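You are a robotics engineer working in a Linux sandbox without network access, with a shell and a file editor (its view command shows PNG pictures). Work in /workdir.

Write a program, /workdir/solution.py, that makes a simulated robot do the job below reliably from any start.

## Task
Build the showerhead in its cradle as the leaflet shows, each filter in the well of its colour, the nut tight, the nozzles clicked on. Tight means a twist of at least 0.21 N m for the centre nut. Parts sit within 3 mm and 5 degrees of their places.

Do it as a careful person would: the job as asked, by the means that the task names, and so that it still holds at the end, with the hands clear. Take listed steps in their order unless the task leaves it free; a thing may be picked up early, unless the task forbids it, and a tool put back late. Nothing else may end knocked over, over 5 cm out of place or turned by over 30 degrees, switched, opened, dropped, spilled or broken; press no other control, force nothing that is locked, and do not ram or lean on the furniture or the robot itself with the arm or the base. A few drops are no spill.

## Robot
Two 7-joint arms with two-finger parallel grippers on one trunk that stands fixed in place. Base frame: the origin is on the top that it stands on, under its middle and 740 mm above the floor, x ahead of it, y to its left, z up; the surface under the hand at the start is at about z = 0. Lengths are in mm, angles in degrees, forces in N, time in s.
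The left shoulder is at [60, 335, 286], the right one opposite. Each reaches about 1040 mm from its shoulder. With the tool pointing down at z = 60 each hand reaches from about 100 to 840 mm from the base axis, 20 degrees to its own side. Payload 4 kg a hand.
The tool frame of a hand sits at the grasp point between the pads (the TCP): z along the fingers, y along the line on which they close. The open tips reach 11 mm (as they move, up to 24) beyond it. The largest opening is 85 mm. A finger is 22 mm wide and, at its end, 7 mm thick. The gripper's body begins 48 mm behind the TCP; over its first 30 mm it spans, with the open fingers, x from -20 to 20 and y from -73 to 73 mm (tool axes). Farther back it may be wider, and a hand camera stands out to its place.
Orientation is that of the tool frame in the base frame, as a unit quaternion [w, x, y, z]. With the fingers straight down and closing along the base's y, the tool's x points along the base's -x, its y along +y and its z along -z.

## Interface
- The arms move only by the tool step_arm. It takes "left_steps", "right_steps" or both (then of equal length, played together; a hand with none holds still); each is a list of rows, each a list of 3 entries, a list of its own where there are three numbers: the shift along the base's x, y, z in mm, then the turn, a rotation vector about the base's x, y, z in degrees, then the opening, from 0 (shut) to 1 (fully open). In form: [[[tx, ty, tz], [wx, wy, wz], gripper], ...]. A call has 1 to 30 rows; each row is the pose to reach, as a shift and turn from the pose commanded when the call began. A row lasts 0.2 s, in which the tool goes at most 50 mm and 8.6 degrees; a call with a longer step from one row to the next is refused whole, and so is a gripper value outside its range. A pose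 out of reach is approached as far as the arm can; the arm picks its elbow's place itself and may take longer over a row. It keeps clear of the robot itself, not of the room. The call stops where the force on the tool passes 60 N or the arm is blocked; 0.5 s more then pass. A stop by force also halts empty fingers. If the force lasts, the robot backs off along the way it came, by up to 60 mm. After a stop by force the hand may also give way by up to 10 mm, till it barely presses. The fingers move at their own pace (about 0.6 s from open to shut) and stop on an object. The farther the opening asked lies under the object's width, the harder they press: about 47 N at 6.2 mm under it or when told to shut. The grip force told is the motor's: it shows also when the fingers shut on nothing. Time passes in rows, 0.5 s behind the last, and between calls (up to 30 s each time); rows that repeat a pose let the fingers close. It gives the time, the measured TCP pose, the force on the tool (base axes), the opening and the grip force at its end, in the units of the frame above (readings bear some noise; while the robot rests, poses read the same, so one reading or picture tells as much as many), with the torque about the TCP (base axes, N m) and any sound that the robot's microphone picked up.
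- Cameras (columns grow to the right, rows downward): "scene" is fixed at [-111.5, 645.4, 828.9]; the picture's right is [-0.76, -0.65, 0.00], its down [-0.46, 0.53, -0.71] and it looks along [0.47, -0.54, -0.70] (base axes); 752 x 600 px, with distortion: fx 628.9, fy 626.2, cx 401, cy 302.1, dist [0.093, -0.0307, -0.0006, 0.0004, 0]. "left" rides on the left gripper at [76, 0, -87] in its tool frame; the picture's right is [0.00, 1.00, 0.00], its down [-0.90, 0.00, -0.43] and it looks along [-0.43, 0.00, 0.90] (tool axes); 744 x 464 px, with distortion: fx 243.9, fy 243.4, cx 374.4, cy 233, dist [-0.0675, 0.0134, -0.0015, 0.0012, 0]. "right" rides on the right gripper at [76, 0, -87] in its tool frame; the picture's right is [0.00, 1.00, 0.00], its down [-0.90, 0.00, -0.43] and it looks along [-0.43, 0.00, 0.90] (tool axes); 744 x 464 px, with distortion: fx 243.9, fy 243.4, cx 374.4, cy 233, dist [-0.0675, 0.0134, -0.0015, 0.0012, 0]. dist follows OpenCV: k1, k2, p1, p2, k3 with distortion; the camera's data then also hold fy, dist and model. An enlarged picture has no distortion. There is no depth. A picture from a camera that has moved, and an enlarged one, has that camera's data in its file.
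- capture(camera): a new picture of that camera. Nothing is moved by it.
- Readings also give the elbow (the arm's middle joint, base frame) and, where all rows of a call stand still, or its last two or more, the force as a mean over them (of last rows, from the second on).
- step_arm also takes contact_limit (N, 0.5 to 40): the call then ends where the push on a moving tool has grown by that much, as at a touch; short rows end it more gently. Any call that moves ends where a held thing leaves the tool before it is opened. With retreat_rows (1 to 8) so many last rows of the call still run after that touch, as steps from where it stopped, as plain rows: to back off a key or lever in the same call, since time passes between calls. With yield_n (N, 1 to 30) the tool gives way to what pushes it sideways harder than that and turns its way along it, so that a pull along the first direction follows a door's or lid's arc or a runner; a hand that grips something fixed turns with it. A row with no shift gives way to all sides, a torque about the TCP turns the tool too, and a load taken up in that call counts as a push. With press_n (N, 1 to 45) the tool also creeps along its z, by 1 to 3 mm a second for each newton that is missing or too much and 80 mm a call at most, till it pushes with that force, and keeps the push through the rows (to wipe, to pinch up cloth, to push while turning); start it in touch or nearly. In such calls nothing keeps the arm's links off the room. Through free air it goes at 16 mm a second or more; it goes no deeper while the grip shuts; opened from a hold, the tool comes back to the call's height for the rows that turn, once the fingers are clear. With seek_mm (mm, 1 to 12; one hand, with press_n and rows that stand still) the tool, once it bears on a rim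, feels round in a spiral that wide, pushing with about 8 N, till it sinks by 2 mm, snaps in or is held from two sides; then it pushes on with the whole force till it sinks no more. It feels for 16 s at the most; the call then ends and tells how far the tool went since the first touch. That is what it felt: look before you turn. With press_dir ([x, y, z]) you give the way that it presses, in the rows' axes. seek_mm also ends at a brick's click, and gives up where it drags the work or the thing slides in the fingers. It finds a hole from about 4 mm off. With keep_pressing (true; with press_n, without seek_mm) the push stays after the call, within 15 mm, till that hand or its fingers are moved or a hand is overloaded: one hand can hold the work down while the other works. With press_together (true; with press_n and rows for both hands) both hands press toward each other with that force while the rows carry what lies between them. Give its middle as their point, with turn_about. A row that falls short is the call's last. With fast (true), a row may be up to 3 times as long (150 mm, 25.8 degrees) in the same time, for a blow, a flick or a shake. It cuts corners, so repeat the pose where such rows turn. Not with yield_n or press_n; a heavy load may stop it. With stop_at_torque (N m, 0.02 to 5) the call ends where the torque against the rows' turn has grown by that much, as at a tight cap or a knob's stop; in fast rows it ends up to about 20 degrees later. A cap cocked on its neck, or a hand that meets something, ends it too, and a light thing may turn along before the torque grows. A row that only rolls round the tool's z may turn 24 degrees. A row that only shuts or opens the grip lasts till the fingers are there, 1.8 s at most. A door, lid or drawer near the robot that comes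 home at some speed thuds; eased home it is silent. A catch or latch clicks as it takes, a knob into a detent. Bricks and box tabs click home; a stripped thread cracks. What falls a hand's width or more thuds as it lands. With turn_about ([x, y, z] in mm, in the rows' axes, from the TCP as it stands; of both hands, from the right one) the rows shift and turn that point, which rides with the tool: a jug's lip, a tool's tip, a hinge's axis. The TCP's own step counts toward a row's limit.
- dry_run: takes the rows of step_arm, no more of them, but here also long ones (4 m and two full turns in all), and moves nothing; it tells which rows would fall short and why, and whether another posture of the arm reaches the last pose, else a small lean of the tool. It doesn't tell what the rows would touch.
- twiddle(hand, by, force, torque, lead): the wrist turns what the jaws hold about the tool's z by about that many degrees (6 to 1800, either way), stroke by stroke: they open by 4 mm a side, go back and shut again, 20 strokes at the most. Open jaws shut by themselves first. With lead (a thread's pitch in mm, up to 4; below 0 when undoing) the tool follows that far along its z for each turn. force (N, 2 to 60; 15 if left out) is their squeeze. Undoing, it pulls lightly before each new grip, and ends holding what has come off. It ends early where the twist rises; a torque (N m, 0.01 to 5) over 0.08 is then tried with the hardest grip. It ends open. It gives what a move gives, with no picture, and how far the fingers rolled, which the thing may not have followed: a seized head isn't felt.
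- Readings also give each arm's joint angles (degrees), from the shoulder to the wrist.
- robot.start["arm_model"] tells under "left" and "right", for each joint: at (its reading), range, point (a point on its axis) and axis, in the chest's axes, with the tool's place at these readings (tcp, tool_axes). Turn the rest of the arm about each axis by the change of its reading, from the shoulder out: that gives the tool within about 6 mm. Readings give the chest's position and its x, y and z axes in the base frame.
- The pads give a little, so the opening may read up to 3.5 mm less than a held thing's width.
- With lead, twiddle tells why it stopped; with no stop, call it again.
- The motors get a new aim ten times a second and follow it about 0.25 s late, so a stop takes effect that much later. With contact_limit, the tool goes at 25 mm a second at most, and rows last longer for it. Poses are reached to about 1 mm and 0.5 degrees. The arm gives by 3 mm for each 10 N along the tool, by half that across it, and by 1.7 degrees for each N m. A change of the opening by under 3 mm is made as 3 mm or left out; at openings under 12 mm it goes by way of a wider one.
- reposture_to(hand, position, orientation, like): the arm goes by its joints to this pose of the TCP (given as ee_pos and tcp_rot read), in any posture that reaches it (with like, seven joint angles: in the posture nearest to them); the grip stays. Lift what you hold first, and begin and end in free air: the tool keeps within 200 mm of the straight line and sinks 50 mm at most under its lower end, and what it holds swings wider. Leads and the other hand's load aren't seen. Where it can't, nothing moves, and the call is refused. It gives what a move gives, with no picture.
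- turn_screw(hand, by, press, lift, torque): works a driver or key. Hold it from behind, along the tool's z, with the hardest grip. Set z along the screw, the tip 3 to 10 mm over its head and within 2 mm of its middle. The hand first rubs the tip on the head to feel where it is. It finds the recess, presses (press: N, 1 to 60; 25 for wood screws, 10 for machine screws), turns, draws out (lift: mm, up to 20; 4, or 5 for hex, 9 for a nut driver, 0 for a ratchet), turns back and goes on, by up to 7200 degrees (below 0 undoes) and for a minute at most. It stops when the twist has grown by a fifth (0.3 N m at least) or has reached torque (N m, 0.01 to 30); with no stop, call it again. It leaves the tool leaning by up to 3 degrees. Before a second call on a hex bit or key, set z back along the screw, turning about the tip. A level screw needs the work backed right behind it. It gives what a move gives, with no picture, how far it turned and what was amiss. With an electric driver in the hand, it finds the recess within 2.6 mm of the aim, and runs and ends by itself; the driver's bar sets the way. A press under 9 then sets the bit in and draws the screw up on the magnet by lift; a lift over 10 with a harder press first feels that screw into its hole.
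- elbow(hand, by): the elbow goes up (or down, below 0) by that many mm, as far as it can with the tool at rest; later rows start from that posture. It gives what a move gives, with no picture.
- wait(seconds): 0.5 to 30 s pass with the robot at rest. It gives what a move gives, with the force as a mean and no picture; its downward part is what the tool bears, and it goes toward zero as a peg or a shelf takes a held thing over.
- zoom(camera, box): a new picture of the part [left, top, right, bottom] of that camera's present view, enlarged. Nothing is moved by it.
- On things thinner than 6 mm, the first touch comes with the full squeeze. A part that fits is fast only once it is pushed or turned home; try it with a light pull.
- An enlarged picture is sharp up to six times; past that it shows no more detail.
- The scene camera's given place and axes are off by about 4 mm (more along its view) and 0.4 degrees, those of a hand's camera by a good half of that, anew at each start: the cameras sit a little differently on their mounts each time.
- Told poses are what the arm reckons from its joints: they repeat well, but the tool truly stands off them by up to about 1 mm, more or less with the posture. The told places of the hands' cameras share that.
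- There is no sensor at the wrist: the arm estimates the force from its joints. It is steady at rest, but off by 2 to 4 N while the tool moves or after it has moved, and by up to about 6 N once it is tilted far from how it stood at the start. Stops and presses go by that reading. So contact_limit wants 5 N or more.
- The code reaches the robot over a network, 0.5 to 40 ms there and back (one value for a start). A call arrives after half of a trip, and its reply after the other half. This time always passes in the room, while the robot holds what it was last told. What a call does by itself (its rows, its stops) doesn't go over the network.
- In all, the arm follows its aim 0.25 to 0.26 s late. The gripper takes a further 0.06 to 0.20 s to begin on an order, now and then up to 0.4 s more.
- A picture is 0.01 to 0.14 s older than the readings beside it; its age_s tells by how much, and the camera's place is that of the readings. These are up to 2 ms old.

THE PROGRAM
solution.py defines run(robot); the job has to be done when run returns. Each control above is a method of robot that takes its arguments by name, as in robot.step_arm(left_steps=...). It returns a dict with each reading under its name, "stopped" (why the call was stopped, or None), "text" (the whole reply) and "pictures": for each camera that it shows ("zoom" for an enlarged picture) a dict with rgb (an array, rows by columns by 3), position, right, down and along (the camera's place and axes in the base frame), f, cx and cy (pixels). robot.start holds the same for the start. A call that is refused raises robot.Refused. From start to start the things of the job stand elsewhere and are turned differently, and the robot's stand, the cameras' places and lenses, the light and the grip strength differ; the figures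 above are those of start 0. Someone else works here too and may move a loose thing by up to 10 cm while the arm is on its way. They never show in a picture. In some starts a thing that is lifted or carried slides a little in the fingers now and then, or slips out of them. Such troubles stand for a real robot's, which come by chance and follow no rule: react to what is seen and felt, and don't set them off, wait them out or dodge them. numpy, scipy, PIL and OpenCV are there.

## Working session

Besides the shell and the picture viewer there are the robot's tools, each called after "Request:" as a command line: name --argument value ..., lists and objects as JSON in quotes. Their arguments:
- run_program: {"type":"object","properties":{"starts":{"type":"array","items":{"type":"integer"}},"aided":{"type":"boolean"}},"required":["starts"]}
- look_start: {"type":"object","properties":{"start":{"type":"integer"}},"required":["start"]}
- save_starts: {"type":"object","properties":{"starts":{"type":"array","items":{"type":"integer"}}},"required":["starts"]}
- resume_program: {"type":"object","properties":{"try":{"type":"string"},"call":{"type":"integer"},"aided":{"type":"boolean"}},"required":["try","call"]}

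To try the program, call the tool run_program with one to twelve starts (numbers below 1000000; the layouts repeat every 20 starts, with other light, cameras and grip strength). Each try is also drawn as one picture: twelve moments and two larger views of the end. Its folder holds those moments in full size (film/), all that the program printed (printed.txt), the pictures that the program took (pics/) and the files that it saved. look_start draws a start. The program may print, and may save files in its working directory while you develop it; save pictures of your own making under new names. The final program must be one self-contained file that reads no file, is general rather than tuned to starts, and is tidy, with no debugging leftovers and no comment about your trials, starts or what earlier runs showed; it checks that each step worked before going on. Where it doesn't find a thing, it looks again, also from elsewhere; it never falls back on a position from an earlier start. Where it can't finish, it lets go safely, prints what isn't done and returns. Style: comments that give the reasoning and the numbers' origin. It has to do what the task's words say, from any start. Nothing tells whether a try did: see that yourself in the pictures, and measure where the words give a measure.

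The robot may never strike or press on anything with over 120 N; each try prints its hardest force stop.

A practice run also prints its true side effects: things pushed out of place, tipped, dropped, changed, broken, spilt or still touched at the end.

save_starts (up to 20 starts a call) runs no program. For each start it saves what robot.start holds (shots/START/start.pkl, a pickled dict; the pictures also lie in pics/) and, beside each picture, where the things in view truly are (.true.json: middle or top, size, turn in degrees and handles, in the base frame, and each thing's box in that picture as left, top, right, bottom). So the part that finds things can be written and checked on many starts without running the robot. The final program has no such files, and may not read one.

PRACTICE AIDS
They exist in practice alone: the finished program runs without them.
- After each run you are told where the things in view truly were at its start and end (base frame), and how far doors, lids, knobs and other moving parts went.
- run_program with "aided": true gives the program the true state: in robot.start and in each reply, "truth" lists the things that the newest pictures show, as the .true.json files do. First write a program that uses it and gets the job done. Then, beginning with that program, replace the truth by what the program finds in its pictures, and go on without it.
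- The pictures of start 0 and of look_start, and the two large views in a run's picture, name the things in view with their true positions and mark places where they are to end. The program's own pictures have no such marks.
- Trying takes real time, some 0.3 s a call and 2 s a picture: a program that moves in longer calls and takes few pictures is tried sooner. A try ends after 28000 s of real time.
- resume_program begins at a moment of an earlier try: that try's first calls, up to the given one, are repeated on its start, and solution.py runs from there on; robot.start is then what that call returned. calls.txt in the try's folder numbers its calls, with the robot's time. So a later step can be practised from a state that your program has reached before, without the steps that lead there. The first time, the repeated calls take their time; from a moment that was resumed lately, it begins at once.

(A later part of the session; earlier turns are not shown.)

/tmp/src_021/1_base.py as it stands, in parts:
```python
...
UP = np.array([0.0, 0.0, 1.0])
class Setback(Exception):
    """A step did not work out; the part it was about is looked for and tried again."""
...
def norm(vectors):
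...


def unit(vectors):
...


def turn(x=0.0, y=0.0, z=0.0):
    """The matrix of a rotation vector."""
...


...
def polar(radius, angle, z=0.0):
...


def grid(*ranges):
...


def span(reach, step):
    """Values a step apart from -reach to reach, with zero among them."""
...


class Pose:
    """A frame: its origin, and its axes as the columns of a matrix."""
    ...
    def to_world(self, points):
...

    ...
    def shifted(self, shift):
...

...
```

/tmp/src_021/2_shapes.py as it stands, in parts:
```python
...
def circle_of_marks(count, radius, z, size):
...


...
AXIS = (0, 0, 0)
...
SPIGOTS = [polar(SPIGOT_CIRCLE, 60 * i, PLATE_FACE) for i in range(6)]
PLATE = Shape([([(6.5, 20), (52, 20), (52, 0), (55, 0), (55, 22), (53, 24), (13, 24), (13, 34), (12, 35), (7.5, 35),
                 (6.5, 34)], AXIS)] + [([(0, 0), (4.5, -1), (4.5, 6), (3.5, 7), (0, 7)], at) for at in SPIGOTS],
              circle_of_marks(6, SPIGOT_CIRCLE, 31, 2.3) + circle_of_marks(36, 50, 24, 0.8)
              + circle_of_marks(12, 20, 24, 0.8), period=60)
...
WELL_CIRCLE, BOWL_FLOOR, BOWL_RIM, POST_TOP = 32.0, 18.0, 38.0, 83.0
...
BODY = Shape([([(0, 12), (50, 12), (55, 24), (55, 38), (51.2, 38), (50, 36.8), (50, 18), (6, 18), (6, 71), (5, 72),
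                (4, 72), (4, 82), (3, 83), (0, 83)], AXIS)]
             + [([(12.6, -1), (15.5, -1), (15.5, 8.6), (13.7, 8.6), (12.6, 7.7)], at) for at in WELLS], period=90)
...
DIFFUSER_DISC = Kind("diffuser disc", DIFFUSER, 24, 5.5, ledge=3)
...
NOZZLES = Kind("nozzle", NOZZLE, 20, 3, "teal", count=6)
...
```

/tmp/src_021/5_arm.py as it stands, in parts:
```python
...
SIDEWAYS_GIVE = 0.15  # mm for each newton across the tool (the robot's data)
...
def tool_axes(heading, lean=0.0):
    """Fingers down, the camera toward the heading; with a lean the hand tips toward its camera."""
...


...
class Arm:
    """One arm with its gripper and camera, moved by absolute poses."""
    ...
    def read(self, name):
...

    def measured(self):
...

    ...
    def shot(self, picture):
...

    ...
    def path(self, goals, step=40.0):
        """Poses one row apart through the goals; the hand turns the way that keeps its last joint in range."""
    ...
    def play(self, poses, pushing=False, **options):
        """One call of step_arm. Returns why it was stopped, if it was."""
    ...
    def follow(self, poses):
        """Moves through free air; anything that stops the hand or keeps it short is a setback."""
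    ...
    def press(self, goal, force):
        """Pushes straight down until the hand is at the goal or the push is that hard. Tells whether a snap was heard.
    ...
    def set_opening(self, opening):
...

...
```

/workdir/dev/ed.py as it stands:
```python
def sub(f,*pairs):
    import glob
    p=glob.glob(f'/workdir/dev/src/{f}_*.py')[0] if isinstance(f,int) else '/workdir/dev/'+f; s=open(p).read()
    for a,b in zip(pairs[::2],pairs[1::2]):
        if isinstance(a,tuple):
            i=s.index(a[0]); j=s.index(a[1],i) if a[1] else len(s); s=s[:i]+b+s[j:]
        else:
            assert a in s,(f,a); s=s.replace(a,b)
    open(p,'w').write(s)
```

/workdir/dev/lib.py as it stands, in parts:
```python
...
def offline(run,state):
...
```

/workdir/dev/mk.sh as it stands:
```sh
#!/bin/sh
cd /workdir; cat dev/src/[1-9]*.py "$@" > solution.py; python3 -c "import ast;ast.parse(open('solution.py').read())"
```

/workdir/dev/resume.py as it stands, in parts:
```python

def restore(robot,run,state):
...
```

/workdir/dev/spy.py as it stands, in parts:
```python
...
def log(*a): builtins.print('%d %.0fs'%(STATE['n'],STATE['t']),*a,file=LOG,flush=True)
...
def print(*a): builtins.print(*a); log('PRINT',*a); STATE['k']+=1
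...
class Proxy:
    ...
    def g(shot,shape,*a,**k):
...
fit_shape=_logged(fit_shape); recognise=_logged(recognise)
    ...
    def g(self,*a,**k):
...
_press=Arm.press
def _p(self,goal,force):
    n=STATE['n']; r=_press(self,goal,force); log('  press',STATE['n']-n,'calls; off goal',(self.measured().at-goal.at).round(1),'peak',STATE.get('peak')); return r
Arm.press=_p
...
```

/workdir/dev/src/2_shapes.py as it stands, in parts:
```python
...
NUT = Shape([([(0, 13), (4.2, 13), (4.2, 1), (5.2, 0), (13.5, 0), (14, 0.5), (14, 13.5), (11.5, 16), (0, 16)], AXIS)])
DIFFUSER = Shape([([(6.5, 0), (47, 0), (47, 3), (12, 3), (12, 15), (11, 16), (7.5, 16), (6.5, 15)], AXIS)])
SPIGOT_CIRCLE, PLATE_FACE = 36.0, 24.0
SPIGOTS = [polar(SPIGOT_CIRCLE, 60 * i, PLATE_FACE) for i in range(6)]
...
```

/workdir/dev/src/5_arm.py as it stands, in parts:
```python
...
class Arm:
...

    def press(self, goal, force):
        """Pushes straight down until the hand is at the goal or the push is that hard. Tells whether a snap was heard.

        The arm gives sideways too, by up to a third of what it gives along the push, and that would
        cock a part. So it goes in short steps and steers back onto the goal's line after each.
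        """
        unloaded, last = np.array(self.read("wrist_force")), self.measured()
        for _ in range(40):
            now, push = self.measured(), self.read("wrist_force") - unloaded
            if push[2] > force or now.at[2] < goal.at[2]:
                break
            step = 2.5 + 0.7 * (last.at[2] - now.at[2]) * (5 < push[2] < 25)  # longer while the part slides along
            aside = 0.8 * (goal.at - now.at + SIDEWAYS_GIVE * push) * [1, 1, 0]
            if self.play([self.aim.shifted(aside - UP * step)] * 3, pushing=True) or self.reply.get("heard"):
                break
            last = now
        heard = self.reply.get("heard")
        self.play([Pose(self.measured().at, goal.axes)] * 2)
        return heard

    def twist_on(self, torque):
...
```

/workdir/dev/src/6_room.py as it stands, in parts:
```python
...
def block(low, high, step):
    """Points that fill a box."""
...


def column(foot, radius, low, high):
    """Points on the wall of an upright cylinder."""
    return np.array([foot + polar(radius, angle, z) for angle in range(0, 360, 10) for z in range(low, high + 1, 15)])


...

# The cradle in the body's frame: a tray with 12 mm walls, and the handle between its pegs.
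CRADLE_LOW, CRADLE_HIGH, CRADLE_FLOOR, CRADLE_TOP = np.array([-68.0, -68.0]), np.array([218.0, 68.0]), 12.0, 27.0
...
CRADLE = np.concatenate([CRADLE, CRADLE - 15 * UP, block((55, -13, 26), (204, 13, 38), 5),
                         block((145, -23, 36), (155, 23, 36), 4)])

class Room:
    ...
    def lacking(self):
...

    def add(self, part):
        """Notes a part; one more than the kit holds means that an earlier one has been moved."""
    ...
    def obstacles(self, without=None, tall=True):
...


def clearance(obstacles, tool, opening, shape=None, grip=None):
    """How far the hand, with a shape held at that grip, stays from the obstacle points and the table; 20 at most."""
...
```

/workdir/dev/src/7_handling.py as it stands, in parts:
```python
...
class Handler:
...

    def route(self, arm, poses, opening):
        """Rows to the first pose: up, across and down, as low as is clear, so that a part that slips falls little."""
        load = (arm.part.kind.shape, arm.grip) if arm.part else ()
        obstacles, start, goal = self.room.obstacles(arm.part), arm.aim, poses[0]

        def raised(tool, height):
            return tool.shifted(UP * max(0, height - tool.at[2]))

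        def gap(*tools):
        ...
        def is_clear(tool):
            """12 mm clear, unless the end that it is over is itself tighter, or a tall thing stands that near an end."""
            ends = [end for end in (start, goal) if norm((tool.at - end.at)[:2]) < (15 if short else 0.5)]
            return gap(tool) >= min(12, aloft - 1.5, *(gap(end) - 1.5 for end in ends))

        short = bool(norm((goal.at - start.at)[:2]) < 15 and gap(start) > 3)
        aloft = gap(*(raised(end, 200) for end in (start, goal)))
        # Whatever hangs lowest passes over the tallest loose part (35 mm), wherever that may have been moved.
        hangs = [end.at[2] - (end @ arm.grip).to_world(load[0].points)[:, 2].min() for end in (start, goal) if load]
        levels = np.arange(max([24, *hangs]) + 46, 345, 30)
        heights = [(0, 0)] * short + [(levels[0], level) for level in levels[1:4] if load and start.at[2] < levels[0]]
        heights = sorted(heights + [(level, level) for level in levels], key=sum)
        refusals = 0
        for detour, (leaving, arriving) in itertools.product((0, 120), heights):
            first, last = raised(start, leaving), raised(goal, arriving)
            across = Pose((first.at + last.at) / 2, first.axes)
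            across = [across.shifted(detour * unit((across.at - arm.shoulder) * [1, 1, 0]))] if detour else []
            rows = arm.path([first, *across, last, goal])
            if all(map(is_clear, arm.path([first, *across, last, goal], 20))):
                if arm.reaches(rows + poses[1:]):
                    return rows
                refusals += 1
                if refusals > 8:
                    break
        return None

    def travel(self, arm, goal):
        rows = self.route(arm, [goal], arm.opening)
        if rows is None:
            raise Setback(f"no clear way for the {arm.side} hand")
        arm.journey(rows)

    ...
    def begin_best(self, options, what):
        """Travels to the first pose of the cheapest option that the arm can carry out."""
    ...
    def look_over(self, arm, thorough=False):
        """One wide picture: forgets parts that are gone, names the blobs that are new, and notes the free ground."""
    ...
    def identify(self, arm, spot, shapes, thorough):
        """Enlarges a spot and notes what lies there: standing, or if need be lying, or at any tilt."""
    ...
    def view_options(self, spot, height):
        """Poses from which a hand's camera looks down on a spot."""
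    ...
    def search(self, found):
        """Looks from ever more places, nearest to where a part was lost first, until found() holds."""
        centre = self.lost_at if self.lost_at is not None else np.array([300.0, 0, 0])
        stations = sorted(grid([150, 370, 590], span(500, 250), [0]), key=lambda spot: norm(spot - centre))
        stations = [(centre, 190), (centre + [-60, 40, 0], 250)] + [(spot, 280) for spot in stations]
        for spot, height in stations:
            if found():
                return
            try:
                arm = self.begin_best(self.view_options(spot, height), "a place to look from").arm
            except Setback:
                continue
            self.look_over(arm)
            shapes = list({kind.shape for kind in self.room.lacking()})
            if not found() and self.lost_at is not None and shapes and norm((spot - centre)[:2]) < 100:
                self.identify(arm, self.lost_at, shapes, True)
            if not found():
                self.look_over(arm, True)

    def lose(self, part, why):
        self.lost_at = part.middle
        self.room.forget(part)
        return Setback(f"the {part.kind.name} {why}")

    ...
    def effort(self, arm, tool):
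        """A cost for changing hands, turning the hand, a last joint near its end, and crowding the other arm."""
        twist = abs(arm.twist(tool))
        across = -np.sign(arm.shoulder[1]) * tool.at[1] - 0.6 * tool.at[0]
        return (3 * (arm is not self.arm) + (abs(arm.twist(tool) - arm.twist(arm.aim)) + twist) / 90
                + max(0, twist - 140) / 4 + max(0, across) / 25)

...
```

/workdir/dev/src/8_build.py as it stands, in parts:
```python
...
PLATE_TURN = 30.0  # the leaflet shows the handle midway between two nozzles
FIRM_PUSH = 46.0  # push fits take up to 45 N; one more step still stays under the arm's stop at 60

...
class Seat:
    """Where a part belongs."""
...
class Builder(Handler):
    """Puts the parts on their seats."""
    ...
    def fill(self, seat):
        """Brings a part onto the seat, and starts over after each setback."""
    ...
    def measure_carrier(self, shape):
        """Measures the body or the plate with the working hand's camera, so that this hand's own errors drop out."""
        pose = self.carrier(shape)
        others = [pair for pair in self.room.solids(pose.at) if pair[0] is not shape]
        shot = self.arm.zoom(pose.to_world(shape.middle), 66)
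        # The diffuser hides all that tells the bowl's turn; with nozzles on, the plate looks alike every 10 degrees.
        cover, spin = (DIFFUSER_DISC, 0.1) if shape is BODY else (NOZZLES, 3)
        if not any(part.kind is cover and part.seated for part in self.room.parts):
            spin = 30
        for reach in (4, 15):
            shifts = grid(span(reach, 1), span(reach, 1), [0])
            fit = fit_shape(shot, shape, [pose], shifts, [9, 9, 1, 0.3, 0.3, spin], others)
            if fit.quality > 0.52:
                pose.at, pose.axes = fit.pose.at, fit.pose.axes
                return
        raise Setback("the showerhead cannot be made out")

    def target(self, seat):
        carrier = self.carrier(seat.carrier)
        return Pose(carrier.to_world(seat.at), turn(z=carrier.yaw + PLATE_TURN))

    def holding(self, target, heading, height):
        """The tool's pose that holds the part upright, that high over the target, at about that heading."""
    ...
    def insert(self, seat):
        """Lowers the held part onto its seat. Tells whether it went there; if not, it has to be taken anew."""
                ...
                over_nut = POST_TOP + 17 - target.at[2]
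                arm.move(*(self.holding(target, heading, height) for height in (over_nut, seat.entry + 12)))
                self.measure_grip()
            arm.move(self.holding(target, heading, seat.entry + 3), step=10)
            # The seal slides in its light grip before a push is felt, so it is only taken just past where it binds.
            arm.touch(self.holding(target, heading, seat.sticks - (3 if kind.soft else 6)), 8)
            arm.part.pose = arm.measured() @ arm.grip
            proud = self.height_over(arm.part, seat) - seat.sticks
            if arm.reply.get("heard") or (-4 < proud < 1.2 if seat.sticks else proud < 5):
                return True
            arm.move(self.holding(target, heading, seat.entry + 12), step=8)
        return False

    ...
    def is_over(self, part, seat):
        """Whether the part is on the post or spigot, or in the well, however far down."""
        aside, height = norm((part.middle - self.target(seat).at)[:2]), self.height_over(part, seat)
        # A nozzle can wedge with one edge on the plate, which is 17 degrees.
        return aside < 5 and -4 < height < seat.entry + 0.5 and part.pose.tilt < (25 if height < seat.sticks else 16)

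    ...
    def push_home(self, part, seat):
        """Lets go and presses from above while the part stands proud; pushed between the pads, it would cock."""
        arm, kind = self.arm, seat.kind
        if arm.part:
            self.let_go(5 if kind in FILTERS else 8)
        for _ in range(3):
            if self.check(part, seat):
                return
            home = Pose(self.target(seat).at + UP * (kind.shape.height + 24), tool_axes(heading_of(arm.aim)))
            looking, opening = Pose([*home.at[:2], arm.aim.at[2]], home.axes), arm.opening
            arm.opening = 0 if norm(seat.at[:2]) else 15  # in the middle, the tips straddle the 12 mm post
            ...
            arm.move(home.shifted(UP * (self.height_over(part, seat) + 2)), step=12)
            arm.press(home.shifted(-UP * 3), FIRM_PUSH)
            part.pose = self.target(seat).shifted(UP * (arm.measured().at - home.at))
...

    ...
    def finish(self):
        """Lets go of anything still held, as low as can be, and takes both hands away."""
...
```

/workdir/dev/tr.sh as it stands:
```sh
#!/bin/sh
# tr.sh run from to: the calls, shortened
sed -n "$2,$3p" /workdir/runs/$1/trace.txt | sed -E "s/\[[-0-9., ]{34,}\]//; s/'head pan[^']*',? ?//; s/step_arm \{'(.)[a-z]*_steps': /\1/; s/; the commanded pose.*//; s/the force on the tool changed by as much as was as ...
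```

```bash
cd /workdir; python3 dev/stats.py 022 | cut -c1-170; cat > /tmp/p.py <<'E'
import re,glob,numpy as np
V=lambda s:np.array([float(x) for x in s.replace(',',' ').split()])
R={}
for d in sorted(glob.glob('/workdir/runs/022*')):
    cur=None
    for l in open(d+'/log.txt'):
        m=re.search(r's (insert|take|set_down|push_home) ?(.*)',l)
        if m: cur=m[2] if m[1]=='insert' else None
        m=re.search(r'grip \[(.*?)\]',l)
        if m: g=V(m[1])
        m=re.search(r'touch 8.*\[(.*)\]',l)
        if m and cur: R.setdefault(cur.split()[-1],[]).append(round(V(m[1])[2]-g[2],1))
for k,v in R.items(): print(k,np.round(np.percentile(v,[0,10,50,90,100]),1))
E
python3 /tmp/p.py
```

```text
check DIFFUSER disc 13 q [0.68, 0.73, 0.73, 0.74, 0.74] 0.75 z [40.4, 40.8, 41.6, 42.3, 42.7] tilt [0.6, 2.4, 3.1]
check FILTER filter 45 q [0.0, 0.77, 0.78, 0.78, 0.79] 0.85 z [17.3, 17.8, 18.5, 18.9, 19.3] tilt [0.3, 0.7, 14.0]
check NOZZLE nozzle 132 q [0.81, 0.82, 0.82, 0.82, 0.83] 0.9 z [61.0, 61.8, 65.1, 68.0, 69.0] tilt [0.3, 0.5, 1.7]
check NUT nut 54 q [0.68, 0.72, 0.74, 0.74, 0.75] 0.81 z [71.5, 72.4, 74.4, 78.4, 78.8] tilt [0.3, 0.5, 0.6]
check PLATE plate 12 q [0.59, 0.66, 0.67, 0.67, 0.67] 0.68 z [37.4, 37.4, 38.1, 38.6, 38.6] tilt [0.2, 0.3, 0.3]
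check SEAL seal 25 q [0.8, 0.82, 0.83, 0.83, 0.83] 0.88 z [16.1, 17.0, 20.7, 69.0, 69.9] tilt [0.3, 2.4, 2.6]
look_closely DIFFUSER disc 12 q [0.62, 0.64, 0.65, 0.67, 0.67] 0.68
look_closely FILTER - 1 q [0.92] 0.92
look_closely FILTER filter 65 q [0.01, 0.11, 0.7, 0.82, 0.83] 0.88
look_closely NOZZLE nozzle 100 q [0.0, 0.01, 0.28, 0.29, 0.46] 0.92
look_closely NUT - 1 q [0.84] 0.84
look_closely NUT nut 11 q [0.82, 0.84, 0.88, 0.88, 0.88] 0.89
look_closely PLATE plate 13 q [0.63, 0.63, 0.67, 0.68, 0.68] 0.69
look_closely SEAL seal 16 q [0.85, 0.85, 0.86, 0.86, 0.87] 0.89
measure_carrier BODY - 12 q [0.59, 0.73, 0.75, 0.77, 0.78] 0.8 z [-1.3, -1.2, -0.5, -0.3, -0.2] tilt [0.1, 0.2, 0.3]
measure_carrier BODY disc 11 q [0.62, 0.72, 0.74, 0.74, 0.77] 0.78 z [-1.4, -1.3, -0.6, -0.3, -0.1] tilt [0.1, 0.2, 0.3]
measure_carrier BODY filter 86 q [0.57, 0.58, 0.58, 0.58, 0.58] 0.66 z [-1.2, -0.6, -0.3, 0.0, 0.5] tilt [0.1, 0.3, 0.3]
measure_carrier BODY plate 11 q [0.64, 0.64, 0.65, 0.65, 0.69] 0.71 z [-2.2, -1.6, -1.2, -0.4, -0.3] tilt [0.2, 0.3, 0.4]
measure_carrier BODY seal 12 q [0.58, 0.74, 0.75, 0.79, 0.79] 0.8 z [-1.1, -0.8, -0.4, -0.1, 0.4] tilt [0.1, 0.2, 0.3]
measure_carrier PLATE nozzle 79 q [0.63, 0.63, 0.63, 0.65, 0.65] 0.68 z [36.3, 36.4, 37.2, 37.6, 38.3] tilt [0.2, 0.3, 0.4]
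measure_carrier PLATE nut 11 q [0.65, 0.66, 0.66, 0.67, 0.67] 0.68 z [36.8, 37.6, 38.1, 38.3, 38.5] tilt [0.1, 0.2, 0.2]
measure_grip DIFFUSER disc 23 q [0.67, 0.67, 0.68, 0.69, 0.7] 0.72
measure_grip FILTER filter 103 q [0.65, 0.68, 0.68, 0.68, 0.7] 0.73
measure_grip NOZZLE nozzle 228 q [0.61, 0.63, 0.64, 0.65, 0.67] 0.75
measure_grip NUT nut 11 q [0.75, 0.77, 0.77, 0.78, 0.78] 0.79
measure_grip PLATE plate 23 q [0.59, 0.67, 0.67, 0.67, 0.68] 0.7
measure_grip SEAL seal 16 q [0.78, 0.79, 0.79, 0.81, 0.84] 0.86
seal [69.7 69.8 71.  71.8 72. ]
filter [17.4 18.  18.6 26.1 26.3]
disc [41.3 41.6 41.8 42.3 42.3]
plate [37.6 38.1 38.2 38.4 38.5]
nut [80.  80.1 80.3 80.6 80.7]
nozzle [66.4 67.  67.9 68.4 68.7]
```

```bash
cd /workdir; awk '/insert post seal/{c=1} /fill .* filter/{c=0} c' runs/022_start236/log.txt | cut -c1-200; grep -n "Seat(POST_SEAL" runs/022_start236/solution.py; grep -h "touch 8" runs/022_start233/log.txt | sed -n 2,6p
```

```text
47 60s insert post seal
47 60s set_down
50 63s   chose a free spot on the table left cost 0.1 lean 0 head 20 open 21 [316. 422.  35.] failed 0 (0.0s)
51 63s  fit s0051 measure_grip SEAL [308.7 419.1  11.3] tilt 0.4 yaw -161.3 q 0.91 grip [ 2.4  0.1 36. ] swing -14.7 (0.2s)
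51 63s  fit s0051 measure_grip SEAL [310.2 419.7  12.4] tilt 0.2 yaw -161.3 q 0.81 grip [ 3.7  0.1 34.5] swing -14.9 (0.2s)
51 63s  fit s0051 measure_grip SEAL [313.5 420.9  14.5] tilt 1.2 yaw -161.2 q 0.76 grip [ 6.6  0.1 31.6] swing -16.4 (0.2s)
51 63s  fit s0051 measure_grip SEAL [316.2 421.8  16.3] tilt 2.1 yaw -161.2 q 0.76 grip [ 8.8  0.1 29.1] swing -17.3 (0.2s)
52 66s touch 7  [316.2, 422.3, 35.7] 21.6
54 68s search 
54 68s take post seal
56 70s   chose it left cost 0.1 lean 0 head 15 open 40 [310. 420.  36.] failed 0 (0.0s)
57 70s  fit s0057 look_closely SEAL [310.1 420.    0.2] tilt 0.1 yaw -170.5 q 0.90  (0.2s)
57 70s   colour blue r-g -0.10 b-g 0.33 g 65 look_closely
59 73s touch 10  [310.2, 420.0, 35.7] 40.8
63 78s insert post seal
65 81s   chose the showerhead left cost 12.9 lean 0 head -42 open 21 [320. 101.  53.] failed 0 (0.1s)
66 81s  fit s0066 measure_grip SEAL [319.3 100.8  94.6] tilt 0.5 yaw 154.6 q 0.77 grip [-0.4  0.1 36.4] swing 0.4 (0.2s)
66 81s  fit s0066 measure_grip SEAL [319.7 100.5  95.2] tilt 0.6 yaw 134.3 q 0.85 grip [ 0.1  0.1 35.7] swing 0.6 (0.2s)
66 81s  fit s0066 measure_grip SEAL [321.5  99.   97.4] tilt 1.0 yaw 133.5 q 0.77 grip [ 2.4  0.  33.5] swing -1.0 (0.2s)
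66 81s  fit s0066 measure_grip SEAL [323.5  97.1 100. ] tilt 3.0 yaw 131.7 q 0.74 grip [ 5.2  0.1 31. ] swing -3.0 (0.2s)
67 81s  fit s0067 measure_carrier BODY [319.7 100.6  -0.1] tilt 0.2 yaw 0.1 q 0.80  (0.6s)
69 85s touch 8  [320.4, 100.5, 102.0] 21.2
69 85s push_home post seal post seal
72 87s  fit s0072 check SEAL [319.9 100.9  67. ] tilt 0.7 yaw 28.9 q 0.85  (0.3s)
90 109s   press 16 calls; off goal [-0.  -0.5  3.4] peak [-8.7, -0.8, 50.2]
92 111s  fit s0092 check SEAL [319.4 100.7  18.2] tilt 0.3 yaw 41.7 q 0.89  (0.2s)
1359:        self.steps = [[Seat(POST_SEAL, BODY, UP * BOWL_FLOOR, POST_TOP - BOWL_FLOOR, 50)],
92 113s touch 8 stopped in row 4 (left hand): the force on the tool changed  [341.5, 24.8, 62.0] 23.6
97 117s touch 8 stopped in row 4 (left hand): the force on the tool changed  [341.1, 24.6, 62.2] 23.6
102 120s touch 8 stopped in row 4 (left hand): the force on the tool changed  [341.3, 25.1, 61.5] 23.6
122 143s touch 8 stopped in row 4 (left hand): the force on the tool changed  [341.3, 24.8, 61.6] 23.6
127 146s touch 8 stopped in row 4 (left hand): the force on the tool changed  [341.2, 24.3, 62.3] 23.6
```

```bash
cd /workdir; grep -n "no hand can get" runs/022_start239/log.txt | head -3 | cut -c1-150; grep -n "other arm" runs/022_start239/trace.txt | head -12 | cut -c1-420; grep -B6 -A3 -m1 "no clear way" runs/022_start232/log.txt | cut -c1-170
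```

```text
344:425 647s   setback in begin_best no hand can get to the showerhead
345:425 647s   setback in insert no hand can get to the showerhead
346:425 647s PRINT nozzle: no hand can get to the showerhead; trying again
408:408 dry_run {'left_steps': (17, [26.5, 142.6, 49.6], [0.0, 0.0, -89.0], 0.0)} -> ['left hand would fall short: row 2 (row 2: the arm would meet the other arm; short by 35.0 mm and 0.0 degrees; another posture of the arm reaches the last pose)']
409:409 dry_run {'left_steps': (16, [26.5, 142.6, 49.6], [0.0, 0.0, -89.0], 0.0)} -> ['left hand would fall short: row 1 (row 1: the arm would meet the other arm; short by 4.0 mm and 0.0 degrees; another posture of the arm reaches the last pose)']
410:410 dry_run {'left_steps': (18, [26.5, 142.6, 49.6], [0.0, 0.0, -89.0], 0.0)} -> ['left hand would fall short: row 2, 3, 4 (row 2: the arm would meet the other arm; short by 33.0 mm and 0.0 degrees; another posture of the arm reaches the last pose)']
411:411 dry_run {'left_steps': (19, [26.5, 142.6, 49.6], [0.0, 0.0, -89.0], 0.0)} -> ['left hand would fall short: row 2, 3, 4, 5 (row 2: the arm would meet the other arm; short by 32.0 mm and 0.0 degrees; another posture of the arm reaches the last pose)']
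412:412 dry_run {'left_steps': (21, [26.5, 142.6, 49.6], [0.0, 0.0, -89.0], 0.0)} -> ['left hand would fall short: row 1, 2, 3, 4, 5 (row 1: the arm would meet the other arm; short by 8.0 mm and 0.0 degrees; another posture of the arm reaches the last pose)']
413:413 dry_run {'left_steps': (24, [26.5, 142.6, 49.6], [0.0, 0.0, -89.0], 0.0)} -> ['left hand would fall short: row 1, 2, 3, 4, 5, 6, 7 (row 1: the arm would meet the other arm; short by 8.0 mm and 0.0 degrees; another posture of the arm reaches the last pose)']
414:414 dry_run {'left_steps': (27, [26.5, 142.6, 49.6], [0.0, 0.0, -89.0], 0.0)} -> ['left hand would fall short: row 1, 2, 3, 4, 5, 6, 7, 8 (row 1: the arm would meet the other arm; short by 6.0 mm and 0.0 degrees; another posture of the arm reaches the last pose)']
415:415 dry_run {'left_steps': (15, [26.5, 142.6, 49.6], [0.0, 0.0, -89.0], 0.0)} -> ['left hand would fall short: row 1, 2, 3, 4, 5 (row 1: the arm would meet the other arm; short by 41.0 mm and 0.0 degrees; another posture of the arm reaches the last pose)']
416:416 dry_run {'left_steps': (16, [26.5, 142.6, 49.6], [0.0, 0.0, -89.0], 0.0)} -> ['left hand would fall short: row 1, 2, 3, 4, 5 (row 1: the arm would meet the other arm; short by 49.0 mm and 0.0 degrees; another posture of the arm reaches the last pose)']
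417:417 dry_run {'left_steps': (17, [26.5, 142.7, 49.6], [-0.0, 0.0, 91.0], 0.0)} -> ['left hand would fall short: row 1 (row 1: the arm would meet the other arm; short by 4.0 mm and 0.0 degrees; another posture of the arm reaches the last pose)']
418:418 dry_run {'left_steps': (17, [26.5, 142.7, 49.6], [-0.0, 0.0, 91.0], 0.0)} -> ['left hand would fall short: row 1 (row 1: the arm would meet the other arm; short by 4.0 mm and 0.0 degrees; another posture of the arm reaches the last pose)']
419:419 dry_run {'left_steps': (17, [26.5, 142.7, 49.6], [-0.0, 0.0, 91.0], 0.0)} -> ['left hand would fall short: row 1 (row 1: the arm would meet the other arm; short by 4.0 mm and 0.0 degrees; another posture of the arm reaches the last pose)']
321 561s   chose a free spot on the table right cost 0.9 lean 0 head 60 open 0 [435.  49.  27.] failed 0 (0.1s)
322 561s  fit s0322 measure_grip NOZZLE [429.7  39.6  11.3] tilt 0.5 yaw -122.0 q 0.61 grip [ 2.2 -0.1 29. ] swing -24.9 (0.3s)
322 561s  fit s0322 measure_grip NOZZLE [429.6  39.6  11.2] tilt 0.5 yaw -122.0 q 0.61 grip [ 2.2 -0.1 29.1] swing -24.9 (0.5s)
323 564s touch 7 stopped in row 6 (right hand): the force on the tool changed [435.0, 48.8, 27.4] 19.7
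325 566s search 
325 566s take nozzle
325 566s   setback in begin_best no clear way for the right hand
325 566s   setback in take the nozzle was not reached (no clear way for the right hand)
325 566s PRINT nozzle: the nozzle was not reached (no clear way for the right hand); trying again
325 566s recover
```

```bash
cd /workdir; ls runs/022_start232 | grep state | tr '\n' ' '; sed -n '/^321 561s   chose/,+22p' runs/022_start232/log.txt | tail -13 | cut -c1-150; W=150 dev/tr.sh 022_start232 323 327; cat > /tmp/r.py <<'E'
exec(open('/workdir/dev/lib.py').read())
import os
st=max(int(f[5:-4]) for f in os.listdir('/workdir/runs/022_start232') if f.startswith('state') and int(f[5:-4])<321)
b=offline('022_start232',st); arm=b.arms[1]; r=b.room
for lean in (0,25,-25):
    ax=tool_axes(60,lean); t=Pose(np.array([435,48.8,27.4])-45*ax[:,2],ax)
    ob=r.obstacles(); print(lean,[round(clearance(ob,t.shifted(UP*h),34)) for h in (0,50,130,250)],clearance(ob,arm.rest,34))
    arm.aim=t; print([round(clearance(ob,p,34)) for p in arm.path([t,arm.rest],20)]); print(b.route(arm,[arm.rest],34) is not None)
E
python3 /tmp/r.py
```

```text
state103.pkl state119.pkl state137.pkl state154.pkl state172.pkl state190.pkl state249.pkl state279.pkl state309.pkl state36.pkl state375.pkl state40.pkl state404.pkl state464.pkl state494.pkl state87.pkl 326 570s search 
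326 570s   setback in begin_best no clear way for the right hand
329 573s   chose a place to look from right cost 0.3 lean 0 head 45 open 85 [342.  52. 250.] failed 0 (0.0s)
329 573s look_over right
331 573s   colour teal r-g -0.54 b-g -0.10 g 95 <genexpr>
331 573s   colour teal r-g -0.54 b-g -0.10 g 95 <genexpr>
331 573s  fit s0331 identify NOZZLE [429.3  39.3  -0. ] tilt 0.0 yaw 27.1 q 0.89  (0.1s)
331 573s   colour teal r-g -0.52 b-g -0.11 g 88 identify
331 573s take nozzle
333 578s   chose it right cost 0.1 lean 0 head 45 open 38 [429.  39.  27.] failed 0 (0.0s)
334 578s  fit s0334 look_closely NOZZLE [429.5  39.5   0.2] tilt 0.0 yaw 27.1 q 0.95  (0.1s)
334 578s  fit s0334 look_closely NOZZLE [429.5  39.5  13.8] tilt 179.9 yaw 3.8 q 0.51  (0.1s)
334 578s   colour teal r-g -0.46 b-g -0.11 g 70 look_closely
323 r(6, [0.1, 0.1, -17.3], 0, 0.0), 'contact_limit': 7} -> 563.8 [435.0, 48.8, 27.4] [-1.1, -0.7, 2.0] 19.7 37.1  ["stopped in row 6 (right hand): co
324 r(2, 0, 0, 34.0)} -> 564.9 [434.9, 48.7, 27.3] [-1.1, -0.5, 1.4] 34.3 0.1 
325 r(4, [9.5, 16.4, 40.8], 0, 34.0)} -> 566.2 [444.0, 65.3, 68.6] [-3.0, -1.8, -0.7] 34.3 0.1 
326 r(3, [6.3, 11.0, 27.2], 0, 34.0)} -> 569.9 [450.6, 76.7, 95.0] [-1.5, -0.3, 0.4] 34.3 0.1 
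327 dry_run {'right_steps': (6, [-109.1, -24.8, 154.6], [19.9, -15.2, -14.9], 34.0)} -> ['every row is in reach']
0 [20, 20, 20, 20] 20.0
[20, 20, 20, 20, 20, 20, 20, 20, 20, 20, 20, 20, 20, 20, 20, 20, 20, 20, 20, 20, 20, 20, 20, 20, 20, 20, 20]
True
25 [11, 11, 11, 11] 20.0
[9, 6, 8, 10, 13, 11, 12, 15, 20, 20, 20, 20, 20, 20, 20, 20, 20, 20, 20, 20, 20, 20, 20, 20, 20, 20, 20, 20]
False
-25 [20, 20, 20, 20] 20.0
[20, 20, 20, 20, 20, 20, 20, 20, 20, 20, 20, 20, 20, 20, 20, 20, 20, 20, 20, 20, 20, 20, 20, 20, 20, 20, 20]
True
```

```bash
cd /workdir; cat > /tmp/ed1.py <<'E'
exec(open('/workdir/dev/ed.py').read())
sub(2,"""(7.5, 16), (6.5, 15)], AXIS)])
SPIGOT""","""(7.5, 16), (6.5, 15)], AXIS)],
                 [mark for count, radius in ((12, 22.1), (18, 31.1), (24, 40.1)) for z in (0, 3)
                  for mark in circle_of_marks(count, radius, z, 1.3)], period=60)
SPIGOT""")
sub(6,"""block((145, -23, 36), (155, 23, 36), 4)])""","""block((145, -23, 36), (155, 23, 36), 4), column(np.zeros(3), 6, 18, 72, 4)])""",
"# The cradle in the body's frame: a tray with 12 mm walls, and the handle between its pegs.","# The cradle in the body's frame: a tray with 12 mm walls, the handle between its pegs, and the post's shaft.",
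"def column(foot, radius, low, high):","def column(foot, radius, low, high, step=15):",
"range(low, high + 1, 15)","range(low, high + 1, step)")
sub(5,("    def press(self, goal, force):","        heard = self.reply"),'''    def press(self, goal, force, wring=0.0):
        """Pushes straight down until the hand is at the goal, the push is that hard, or a snap is heard.

        The arm gives sideways too, by up to a third of what it gives along the push, and that would
        cock a part. So it goes in short steps and steers back onto the goal's line after each.
        With each step it turns to and fro by the wring, so that friction cannot hold the part on a chamfer.
        """
        unloaded, last = np.array(self.read("wrist_force")), self.measured()
        for sense in (1, -1) * 20:
            now, push = self.measured(), self.read("wrist_force") - unloaded
            if push[2] > force or now.at[2] < goal.at[2]:
                break
            step = 2.5 + 0.7 * (last.at[2] - now.at[2]) * (5 < push[2] < 25)  # longer while the part slides along
            aside = 0.8 * (goal.at - now.at + SIDEWAYS_GIVE * push) * [1, 1, 0]
            pose = Pose(self.aim.at + aside - UP * step, turn(z=sense * wring) @ goal.axes)
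            if self.play([*self.path([pose]), pose, pose][:3], pushing=True) or self.reply.get("heard"):
                break
            last = now
''',"""        heard = self.reply.get("heard")
        self.play([Pose(self.measured().at, goal.axes)] * 2)
        return heard
""","""        self.play([Pose(self.measured().at, self.aim.axes)] * 2)
""")
sub(7,"def route(self, arm, poses, opening):","def route(self, arm, poses, opening, margin=12):",
'''"""12 mm clear, unless the end that it is over is itself tighter, or a tall thing stands that near an end."""''','''"""By the margin, unless the end that it is over is tighter, or a tall thing stands that near an end."""''',
"min(12, aloft","min(margin, aloft",
"itertools.product((0, 120), heights)","itertools.product((None, 0, 120), heights)",
"""            across = Pose((first.at + last.at) / 2, first.axes)
            across = [across.shifted(detour * unit((across.at - arm.shoulder) * [1, 1, 0]))] if detour else []
            rows = arm.path([first, *across, last, goal])
            if all(map(is_clear, arm.path([first, *across, last, goal], 20))):
""","""            goals = [first, last, goal]
            if detour is not None:  # the hand turns only from halfway on, which lies that much farther from the trunk
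                halfway = (first.at + last.at) / 2
                goals.insert(1, Pose(halfway + detour * unit((halfway - arm.shoulder) * [1, 1, 0]), first.axes))
            rows = arm.path(goals)
            if all(map(is_clear, arm.path(goals, 20))):
""",
"rows = self.route(arm, [goal], arm.opening)\n        if rows is None:\n            raise Setback(f\"no clear","rows = self.route(arm, [goal], arm.opening) or self.route(arm, [goal], arm.opening, 3)\n        if rows is None:\n            raise Setback(f\"no clear",
"max(0, across) / 25","max(0, across) / 10",
("        stations = [(centre, 190)","    def lose"),'''        near = [(centre, 190, True), (centre + [-60, 40, 0], 250, True)] if self.lost_at is not None else []
        # A thorough look may take one thing for another, so it is made everywhere only after plain ones have failed.
        for spot, height, thorough in near + [(spot, 280, thorough) for thorough in (False, True) for spot in stations]:
            if found():
                break
            try:
                arm = self.begin_best(self.view_options(spot + 40 * thorough, height), "a place to look from").arm
            except Setback:
                continue
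            self.look_over(arm)
            if not found() and height < 280:
                self.identify(arm, centre, list({kind.shape for kind in self.room.lacking()}), True)
            if not found() and thorough:
                self.look_over(arm, True)

''')
sub(7,"self.view_options(spot + 40 * thorough, height)","self.view_options(spot, height)")
sub(8,("        cover, spin =","    def target"),'''        cover, spin = (DIFFUSER_DISC, 0.1) if shape is BODY else (NOZZLES, 3)
        guesses = [pose]
        if not any(part.kind is cover and part.seated for part in self.room.parts):
            guesses, spin = [pose @ Pose(axes=turn(z=angle)) for angle in span(8, 1)], 30
        for reach in (4, 15):
            shifts = grid(span(reach, 1), span(reach, 1), [0])
            fit = fit_shape(shot, shape, guesses, shifts, [9, 9, 1, 0.3, 0.3, spin], others)
            if fit.quality > 0.52:
                # A picture tells the distance only to about a millimetre; the height in the cradle is known better.
                sight = fit.pose.to_world(shape.middle) - shot.camera.at
                level = 0 if shape is BODY else BOWL_RIM
                pose.at, pose.axes = fit.pose.at + sight / sight[2] * (level - fit.pose.at[2]), turn(z=fit.pose.yaw)
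                return
        raise Setback("the showerhead cannot be made out")

''',
"""            if arm.reply.get("heard") or (-4 < proud < 1.2 if seat.sticks else proud < 5):""",
"""            aside = norm((arm.part.pose.at - target.at)[:2])
            if arm.reply.get("heard") or (-4 < proud < 1.8 and aside < ASIDE if seat.sticks else proud < 5):""",
"-4 < height < seat.entry + 0.5","-4 < height < seat.entry + 1",
"arm.press(home.shifted(-UP * 3), FIRM_PUSH)","arm.press(home.shifted(-UP * 3), FIRM_PUSH, 7 if norm(seat.at[:2]) else 0)",
"FIRM_PUSH = 46.0","ASIDE = 1.4\nFIRM_PUSH = 46.0")
E
python3 /tmp/ed1.py
cat > /tmp/e4.py <<'E'
def run(robot):
    global ASIDE
    ASIDE=9
    b=restore(robot,'022_start236',300)
    H=b.holding; off=[np.zeros(3)]
    b.holding=lambda t,h,z:H(t.shifted(off[0]),h,z)
    for i,sp in enumerate(SPIGOTS):
        off[0]=polar(1.1,100*i); log('OFFSET',off[0].round(1))
        b.fill(Seat(NOZZLES, PLATE, sp, 7, 5.7))
    b.finish()
E
dev/mk.sh dev/spy.py dev/resume.py /tmp/e4.py; python3 dev/undefined.py | head; sed -n '/def search/,/def lose/p' dev/src/7_handling.py; sed -n 299,302p runs/022_start236/calls.txt | cut -c1-100
```

```text
unused distances outline
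unused circle_of_marks radius
unused circle_of_marks z
unused circle_of_marks size
unused blobs inside
unused blobs outside
unused recognise middle
unused block step
unused column foot
unused column radius
    def search(self, found):
        """Looks from ever more places, nearest to where a part was lost first, until found() holds."""
        centre = self.lost_at if self.lost_at is not None else np.array([300.0, 0, 0])
        stations = sorted(grid([150, 370, 590], span(500, 250), [0]), key=lambda spot: norm(spot - centre))
        near = [(centre, 190, True), (centre + [-60, 40, 0], 250, True)] if self.lost_at is not None else []
        # A thorough look may take one thing for another, so it is made everywhere only after plain ones have failed.
        for spot, height, thorough in near + [(spot, 280, thorough) for thorough in (False, True) for spot in stations]:
            if found():
                break
            try:
                arm = self.begin_best(self.view_options(spot, height), "a place to look from").arm
            except Setback:
                continue
            self.look_over(arm)
            if not found() and height < 280:
                self.identify(arm, centre, list({kind.shape for kind in self.room.lacking()}), True)
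            if not found() and thorough:
                self.look_over(arm, True)

    def lose(self, part, why):
299 511.9 s step_arm
300 513.2 s step_arm
301 516.4 s dry_run
302 518.1 s step_arm
```

Request:
resume_program --try "022_start236" --call 300

```text
start 236: the program crashed; ended at 539 s after 21 calls; force stops 0; side effects: none; picture: runs/023_start236/film.png
truly, at the start (base frame, mm): post seal middle [283.0, 350.0, 12.0], turned 7.0 degrees; cotton filter middle [171.0, 231.0, 12.0], turned 58.0 degrees; carbon filter middle [355.0, 206.0, 12.0], turned -98.0 degrees; citrus filter middle [239.0, -39.0, 12.0], turned -12.0 degrees; mineral filter middle [284.0, 280.0, 12.0], turned -145.0 degrees; diffuser disc middle [371.0, 324.0, 8.0], turned 90.0 degrees; spray plate middle [222.0, -310.0, 18.0], turned 54.0 degrees; nozzle middle [388.0, -62.0, 8.0], turned 14.0 degrees; nozzle middle [440.0, 3.0, 8.0], turned -21.0 degrees; nozzle middle [262.0, -133.0, 8.0], turned -37.0 degrees; nozzle middle [332.0, -223.0, 8.0], turned 79.0 degrees; nozzle middle [168.0, -77.0, 8.0], turned -141.0 degrees; nozzle middle [393.0, -16.0, 8.0], turned -68.0 degrees; centre nut middle [402.0, 470.0, 8.0], turned 152.0 degrees; showerhead body middle [394.0, 100.0, 48.0], turned -90.0 degrees; shower leaflet middle [645.0, 443.0, 133.0], turned -101.0 degrees
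truly, at the end (base frame, mm): post seal middle [321.0, 101.0, 30.0], turned -29.0 degrees; cotton filter middle [344.0, 78.0, 30.0], turned 118.0 degrees; carbon filter middle [344.0, 123.0, 30.0], turned -128.0 degrees; citrus filter middle [299.0, 124.0, 30.0], turned 78.0 degrees; mineral filter middle [299.0, 78.0, 30.0], turned -175.0 degrees; diffuser disc middle [321.0, 101.0, 50.0], turned 63.0 degrees; spray plate middle [321.0, 101.0, 55.0], turned 90.0 degrees; nozzle middle [388.0, -62.0, 8.0], turned 14.0 degrees; nozzle middle [440.0, 3.0, 8.0], turned -21.0 degrees; nozzle middle [262.0, -133.0, 8.0], turned -37.0 degrees; nozzle middle [332.0, -223.0, 8.0], turned 79.0 degrees; nozzle middle [168.0, -77.0, 8.0], turned -141.0 degrees; nozzle middle [354.0, 118.0, 76.0], turned 7.0 degrees; centre nut middle [321.0, 101.0, 81.0], turned 85.0 degrees; showerhead body middle [395.0, 100.0, 48.0], turned -91.0 degrees; shower leaflet middle [645.0, 443.0, 133.0], turned -101.0 degrees
Traceback (most recent call last):
  File "solution.py", line 1731, in run
    b.fill(Seat(NOZZLES, PLATE, sp, 7, 5.7))
    ~~~~~~^^^^^^^^^^^^^^^^^^^^^^^^^^^^^^^^^^
  File "solution.py", line 1680, in g
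    try: r=fn(self,*a,**k)
           ~~^^^^^^^^^^^^^
  File "solution.py", line 1397, in fill
    self.push_home(part, seat)
    ~~~~~~~~~~~~~~^^^^^^^^^^^^
  File "solution.py", line 1680, in g
    try: r=fn(self,*a,**k)
           ~~^^^^^^^^^^^^^
  File "solution.py", line 1578, in push_home
    arm.press(home.shifted(-UP * 3), FIRM_PUSH, 7 if norm(seat.at[:2]) else 0)
    ~~~~~~~~~^^^^^^^^^^^^^^^^^^^^^^^^^^^^^^^^^^^^^^^^^^^^^^^^^^^^^^^^^^^^^^^^^
TypeError: _p() takes 3 positional arguments but 4 were given
```

```bash
cd /workdir; sed -i 's/^def _p(self,goal,force):/def _p(self,goal,*force):/; s/r=_press(self,goal,force)/r=_press(self,goal,*force)/' dev/spy.py; dev/mk.sh dev/spy.py dev/resume.py /tmp/e4.py
```

```text
(no output)
```

Request:
resume_program --try "022_start236" --call 300

```text
start 236: the program ran to its end; ended at 707 s after 174 calls; force stops 0; side effects: none; picture: runs/024_start236/film.png
truly, at the start (base frame, mm): post seal middle [283.0, 350.0, 12.0], turned 7.0 degrees; cotton filter middle [171.0, 231.0, 12.0], turned 58.0 degrees; carbon filter middle [355.0, 206.0, 12.0], turned -98.0 degrees; citrus filter middle [239.0, -39.0, 12.0], turned -12.0 degrees; mineral filter middle [284.0, 280.0, 12.0], turned -145.0 degrees; diffuser disc middle [371.0, 324.0, 8.0], turned 90.0 degrees; spray plate middle [222.0, -310.0, 18.0], turned 54.0 degrees; nozzle middle [388.0, -62.0, 8.0], turned 14.0 degrees; nozzle middle [440.0, 3.0, 8.0], turned -21.0 degrees; nozzle middle [262.0, -133.0, 8.0], turned -37.0 degrees; nozzle middle [332.0, -223.0, 8.0], turned 79.0 degrees; nozzle middle [168.0, -77.0, 8.0], turned -141.0 degrees; nozzle middle [393.0, -16.0, 8.0], turned -68.0 degrees; centre nut middle [402.0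, 470.0, 8.0], turned 152.0 degrees; showerhead body middle [394.0, 100.0, 48.0], turned -90.0 degrees; shower leaflet middle [645.0, 443.0, 133.0], turned -101.0 degrees
truly, at the end (base frame, mm): spray plate middle [321.0, 101.0, 55.0], turned 90.0 degrees; nozzle middle [290.0, 119.0, 70.0], turned 80.0 degrees; nozzle middle [321.0, 137.0, 70.0], turned -17.0 degrees; nozzle middle [321.0, 65.0, 70.0], turned -135.0 degrees; nozzle middle [352.0, 83.0, 70.0], turned 148.0 degrees; nozzle middle [290.0, 83.0, 70.0], turned -34.0 degrees; nozzle middle [352.0, 119.0, 70.0], turned -3.0 degrees; centre nut middle [320.0, 101.0, 81.0], turned 85.0 degrees; showerhead body middle [395.0, 100.0, 48.0], turned -90.0 degrees
```

```bash
cd /workdir; python3 dev/noz2.py 024; grep -E "check|press|PRINT" runs/024_start236/log.txt | cut -c1-120
```

```text
236 l   30 pz  0.2 end  0.4 -0.5  0.3 | off  0.4 -0.8  6.1 t0 *25
236 l  -90 pz -0.7 end -0.0 -0.5  1.6 | off -0.8  0.3  5.8 t0 *15
236 l  -30 pz -1.0 end  0.6 -0.4  1.2 | off -0.1 -0.1  5.3 t0 *17
236 l   30 pz  0.0 end -0.1 -0.5  0.4 | off  0.1 -0.8  6.3 t0 *17
236 l  -90 pz -0.6 end  0.0 -0.2  1.2 | off -0.6  1.0  6.2 t0 *20
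236 l  -30 pz  0.2 end -0.3 -0.4  0.9 | off -0.6  0.7  5.0 t0 *19
[-0.32  0.11 -0.41  0.93 -0.26  0.05  5.78 18.73  1.  ] [0.47 0.31 0.11 0.46 0.45 0.69 0.48 3.21 0.  ]
[ 1.   -0.41 -0.28 -0.79  0.38 -0.35  0.09  0.58   nan]
19 537s  fit s0019 check NOZZLE [353.4 117.8  68.6] tilt 0.1 yaw 67.2 q 0.93  (0.3s)
28 547s   press 7 calls; off goal [-0.8  0.8  3.2] peak [-5.3, 2.7, 24.8]
30 548s  fit s0030 check NOZZLE [352.6 118.3  62.5] tilt 0.0 yaw 57.3 q 0.92  (0.2s)
48 570s  fit s0048 check NOZZLE [321.5 138.1  68.7] tilt 0.4 yaw 38.9 q 0.89  (0.3s)
56 580s   press 6 calls; off goal [ 0.3 -0.5  3.8] peak [-2.0, 0.0, 14.9]
58 581s  fit s0058 check NOZZLE [321.2 137.3  62.9] tilt 0.6 yaw 42.4 q 0.89  (0.3s)
76 601s  fit s0076 check NOZZLE [290.  118.6  67.5] tilt 0.2 yaw 74.3 q 0.91  (0.3s)
84 610s   press 6 calls; off goal [-0.1 -0.   3.3] peak [-2.9, 0.1, 16.6]
86 612s  fit s0086 check NOZZLE [290.1 118.6  62.2] tilt 0.2 yaw 79.9 q 0.89  (0.3s)
104 632s  fit s0104 check NOZZLE [290.6  81.5  68.7] tilt 0.2 yaw 24.5 q 0.93  (0.3s)
112 641s   press 6 calls; off goal [-0.5  0.7  3.5] peak [-3.1, 1.8, 16.8]
114 642s  fit s0114 check NOZZLE [290.1  82.1  62.4] tilt 0.2 yaw 26.5 q 0.93  (0.3s)
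132 661s  fit s0132 check NOZZLE [322.6  65.6  68.8] tilt 0.2 yaw 53.3 q 0.91  (0.3s)
141 672s   press 7 calls; off goal [-0.6 -0.6  3.4] peak [-5.8, -1.3, 20.1]
143 673s  fit s0143 check NOZZLE [321.6  65.   62.6] tilt 0.8 yaw 45.6 q 0.90  (0.3s)
161 693s  fit s0161 check NOZZLE [351.7  84.   68.1] tilt 0.2 yaw 95.1 q 0.88  (0.3s)
170 703s   press 7 calls; off goal [ 1.6 -0.7  4. ] peak [-1.5, -2.8, 19.2]
172 704s  fit s0172 check NOZZLE [351.9  83.1  63.1] tilt 0.8 yaw 88.1 q 0.90  (0.4s)
numpy/lib/_function_base_impl.py:3065: RuntimeWarning: invalid value encountered in divide
  c /= stddev[:, None]
numpy/lib/_function_base_impl.py:3066: RuntimeWarning: invalid value encountered in divide
  c /= stddev[None, :]
```

```bash
cd /workdir; python3 - <<'E'
exec(open('/workdir/dev/ed.py').read())
sub(8,"ASIDE = 1.4\n","","aside < ASIDE","aside < 1.6","""            aside = norm((arm.part.pose.at - target.at)[:2])
""","""            aside = norm((arm.part.pose.at - target.at)[:2])  # the chamfers make up for 2 mm
""")
E
grep -h "PRINT" runs/021*/log.txt runs/022*/log.txt | sed -E 's/^[0-9]+ [0-9]+s PRINT //; s/; trying again//' | sort | uniq -c | sort -rn | cut -c1-140; grep -c "set_down" runs/02[12]*/log.txt | sed 's/runs.//; s/.log.txt//' | tr '\n' ' '; grep -l "slipped" runs/02[12]*/log.txt | tr '\n' ' '
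```

```text
     16 nozzle: the showerhead cannot be made out
     14 The showerhead is built.
     12 centre nut: no hand can get to the centre nut
      9 nozzle: the nozzle is no longer where it was
      5 nozzle: no hand can get to the nozzle
      2 post seal: stopped in row 3 (left hand): the held thing left the tool; the commanded pose is now the measured one
      2 post seal: stopped in row 2 (left hand): the held thing left the tool; the commanded pose is now the measured one
      2 nozzle: the nozzle is not to be seen on its seat
      2 nozzle: the nozzle has missed its seat
      2 nozzle: the nozzle does not go home
      2 carbon filter: the carbon filter was not between the fingers
      1 spray plate: stopped in row 5 (left hand): the held thing left the tool; the commanded pose is now the measured one
      1 nozzle: the nozzle was not reached (no clear way for the right hand)
      1 nozzle: the left arm fell short
      1 nozzle: stopped in row 4 (left hand): the held thing left the tool; the commanded pose is now the measured one
      1 nozzle: stopped in row 10 (left hand): the held thing left the tool; the commanded pose is now the measured one
      1 nozzle: no hand can get to the showerhead
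      1 mineral filter: the mineral filter is no longer where it was
      1 mineral filter: stopped in row 9 (left hand): the held thing left the tool; the commanded pose is now the measured one
      1 mineral filter: stopped in row 8 (left hand): the held thing left the tool; the commanded pose is now the measured one
      1 diffuser disc: the right arm fell short
      1 diffuser disc: the diffuser disc is no longer where it was
      1 cotton filter: the cotton filter was not between the fingers
      1 cotton filter: the cotton filter is not to be seen on its seat
      1 cotton filter: the cotton filter is no longer where it was
      1 centre nut: the centre nut is no longer where it was
      1 carbon filter: the carbon filter is no longer where it was
      1 Stopped, because the nozzle would not go onto its seat. Not fitted: nozzle, nozzle, nozzle, nozzle.
      1 Stopped, because the nozzle would not go onto its seat. Not fitted: nozzle, nozzle, nozzle, nozzle, nozzle.
      1 Stopped, because the nozzle is nowhere to be seen. Not fitted: nozzle.
      1 Stopped, because the cotton filter is nowhere to be seen. Not fitted: cotton filter, carbon filter, citrus filter, mineral filter, d
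      1 Stopped, because the centre nut would not go onto its seat. Not fitted: centre nut, nozzle, nozzle, nozzle, nozzle, nozzle, nozzle.
021_start220:3 021_start221:1 021_start222:1 021_start223:5 021_start224:6 021_start225:7 021_start226:5 021_start227:1 021_start228:3 021_start229:7 021_start230:4 021_start231:0 022_start232:2 022_start233:18 022_start234:2 022_start235:1 022_start236:3 022_start237:13 022_start238:4 022_start239:4 022_start243:2 022_start245:3 022_start247:2 022_start249:5 
```

```bash
cd /workdir; cat > dev/drops.py <<'E'

# ======== test harness: lets go of parts in mid-carry, to exercise the recovery
MAXSET=16; MAXT=1900; DROP={'rng':None,'in':False,'done':set(),'p':0.28}
_ins=Builder.insert
def _i(self,seat):
    if DROP['rng'] is None: DROP['rng']=np.random.default_rng(int(self.robot.start['pictures']['left']['rgb'].sum()))
    DROP['in']=id(seat) not in DROP['done'] and DROP['rng'].random()<DROP['p']*(0.6 if seat.kind is NOZZLES else 1); DROP['done'].add(id(seat))
    try: return _ins(self,seat)
    finally: DROP['in']=False
Builder.insert=_i
_j=Arm.journey
def _jj(self,poses):
    if not(DROP['in'] and self.part): return _j(self,poses)
    k=int(DROP['rng'].integers(1,len(poses)+1)); self.follow(poses[:k]); old=self.opening
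    log('INJECT',self.part.kind.name,'row',k,'of',len(poses),(self.aim@self.grip).at.round(0))
    self.opening=self.part.kind.width+8; self.play((list(poses[k:k+1]) or [self.aim])*3); self.set_opening(old)
    raise Setback('injected drop')
Arm.journey=_jj
E
dev/mk.sh dev/spy.py dev/drops.py
```

```text
(no output)
```

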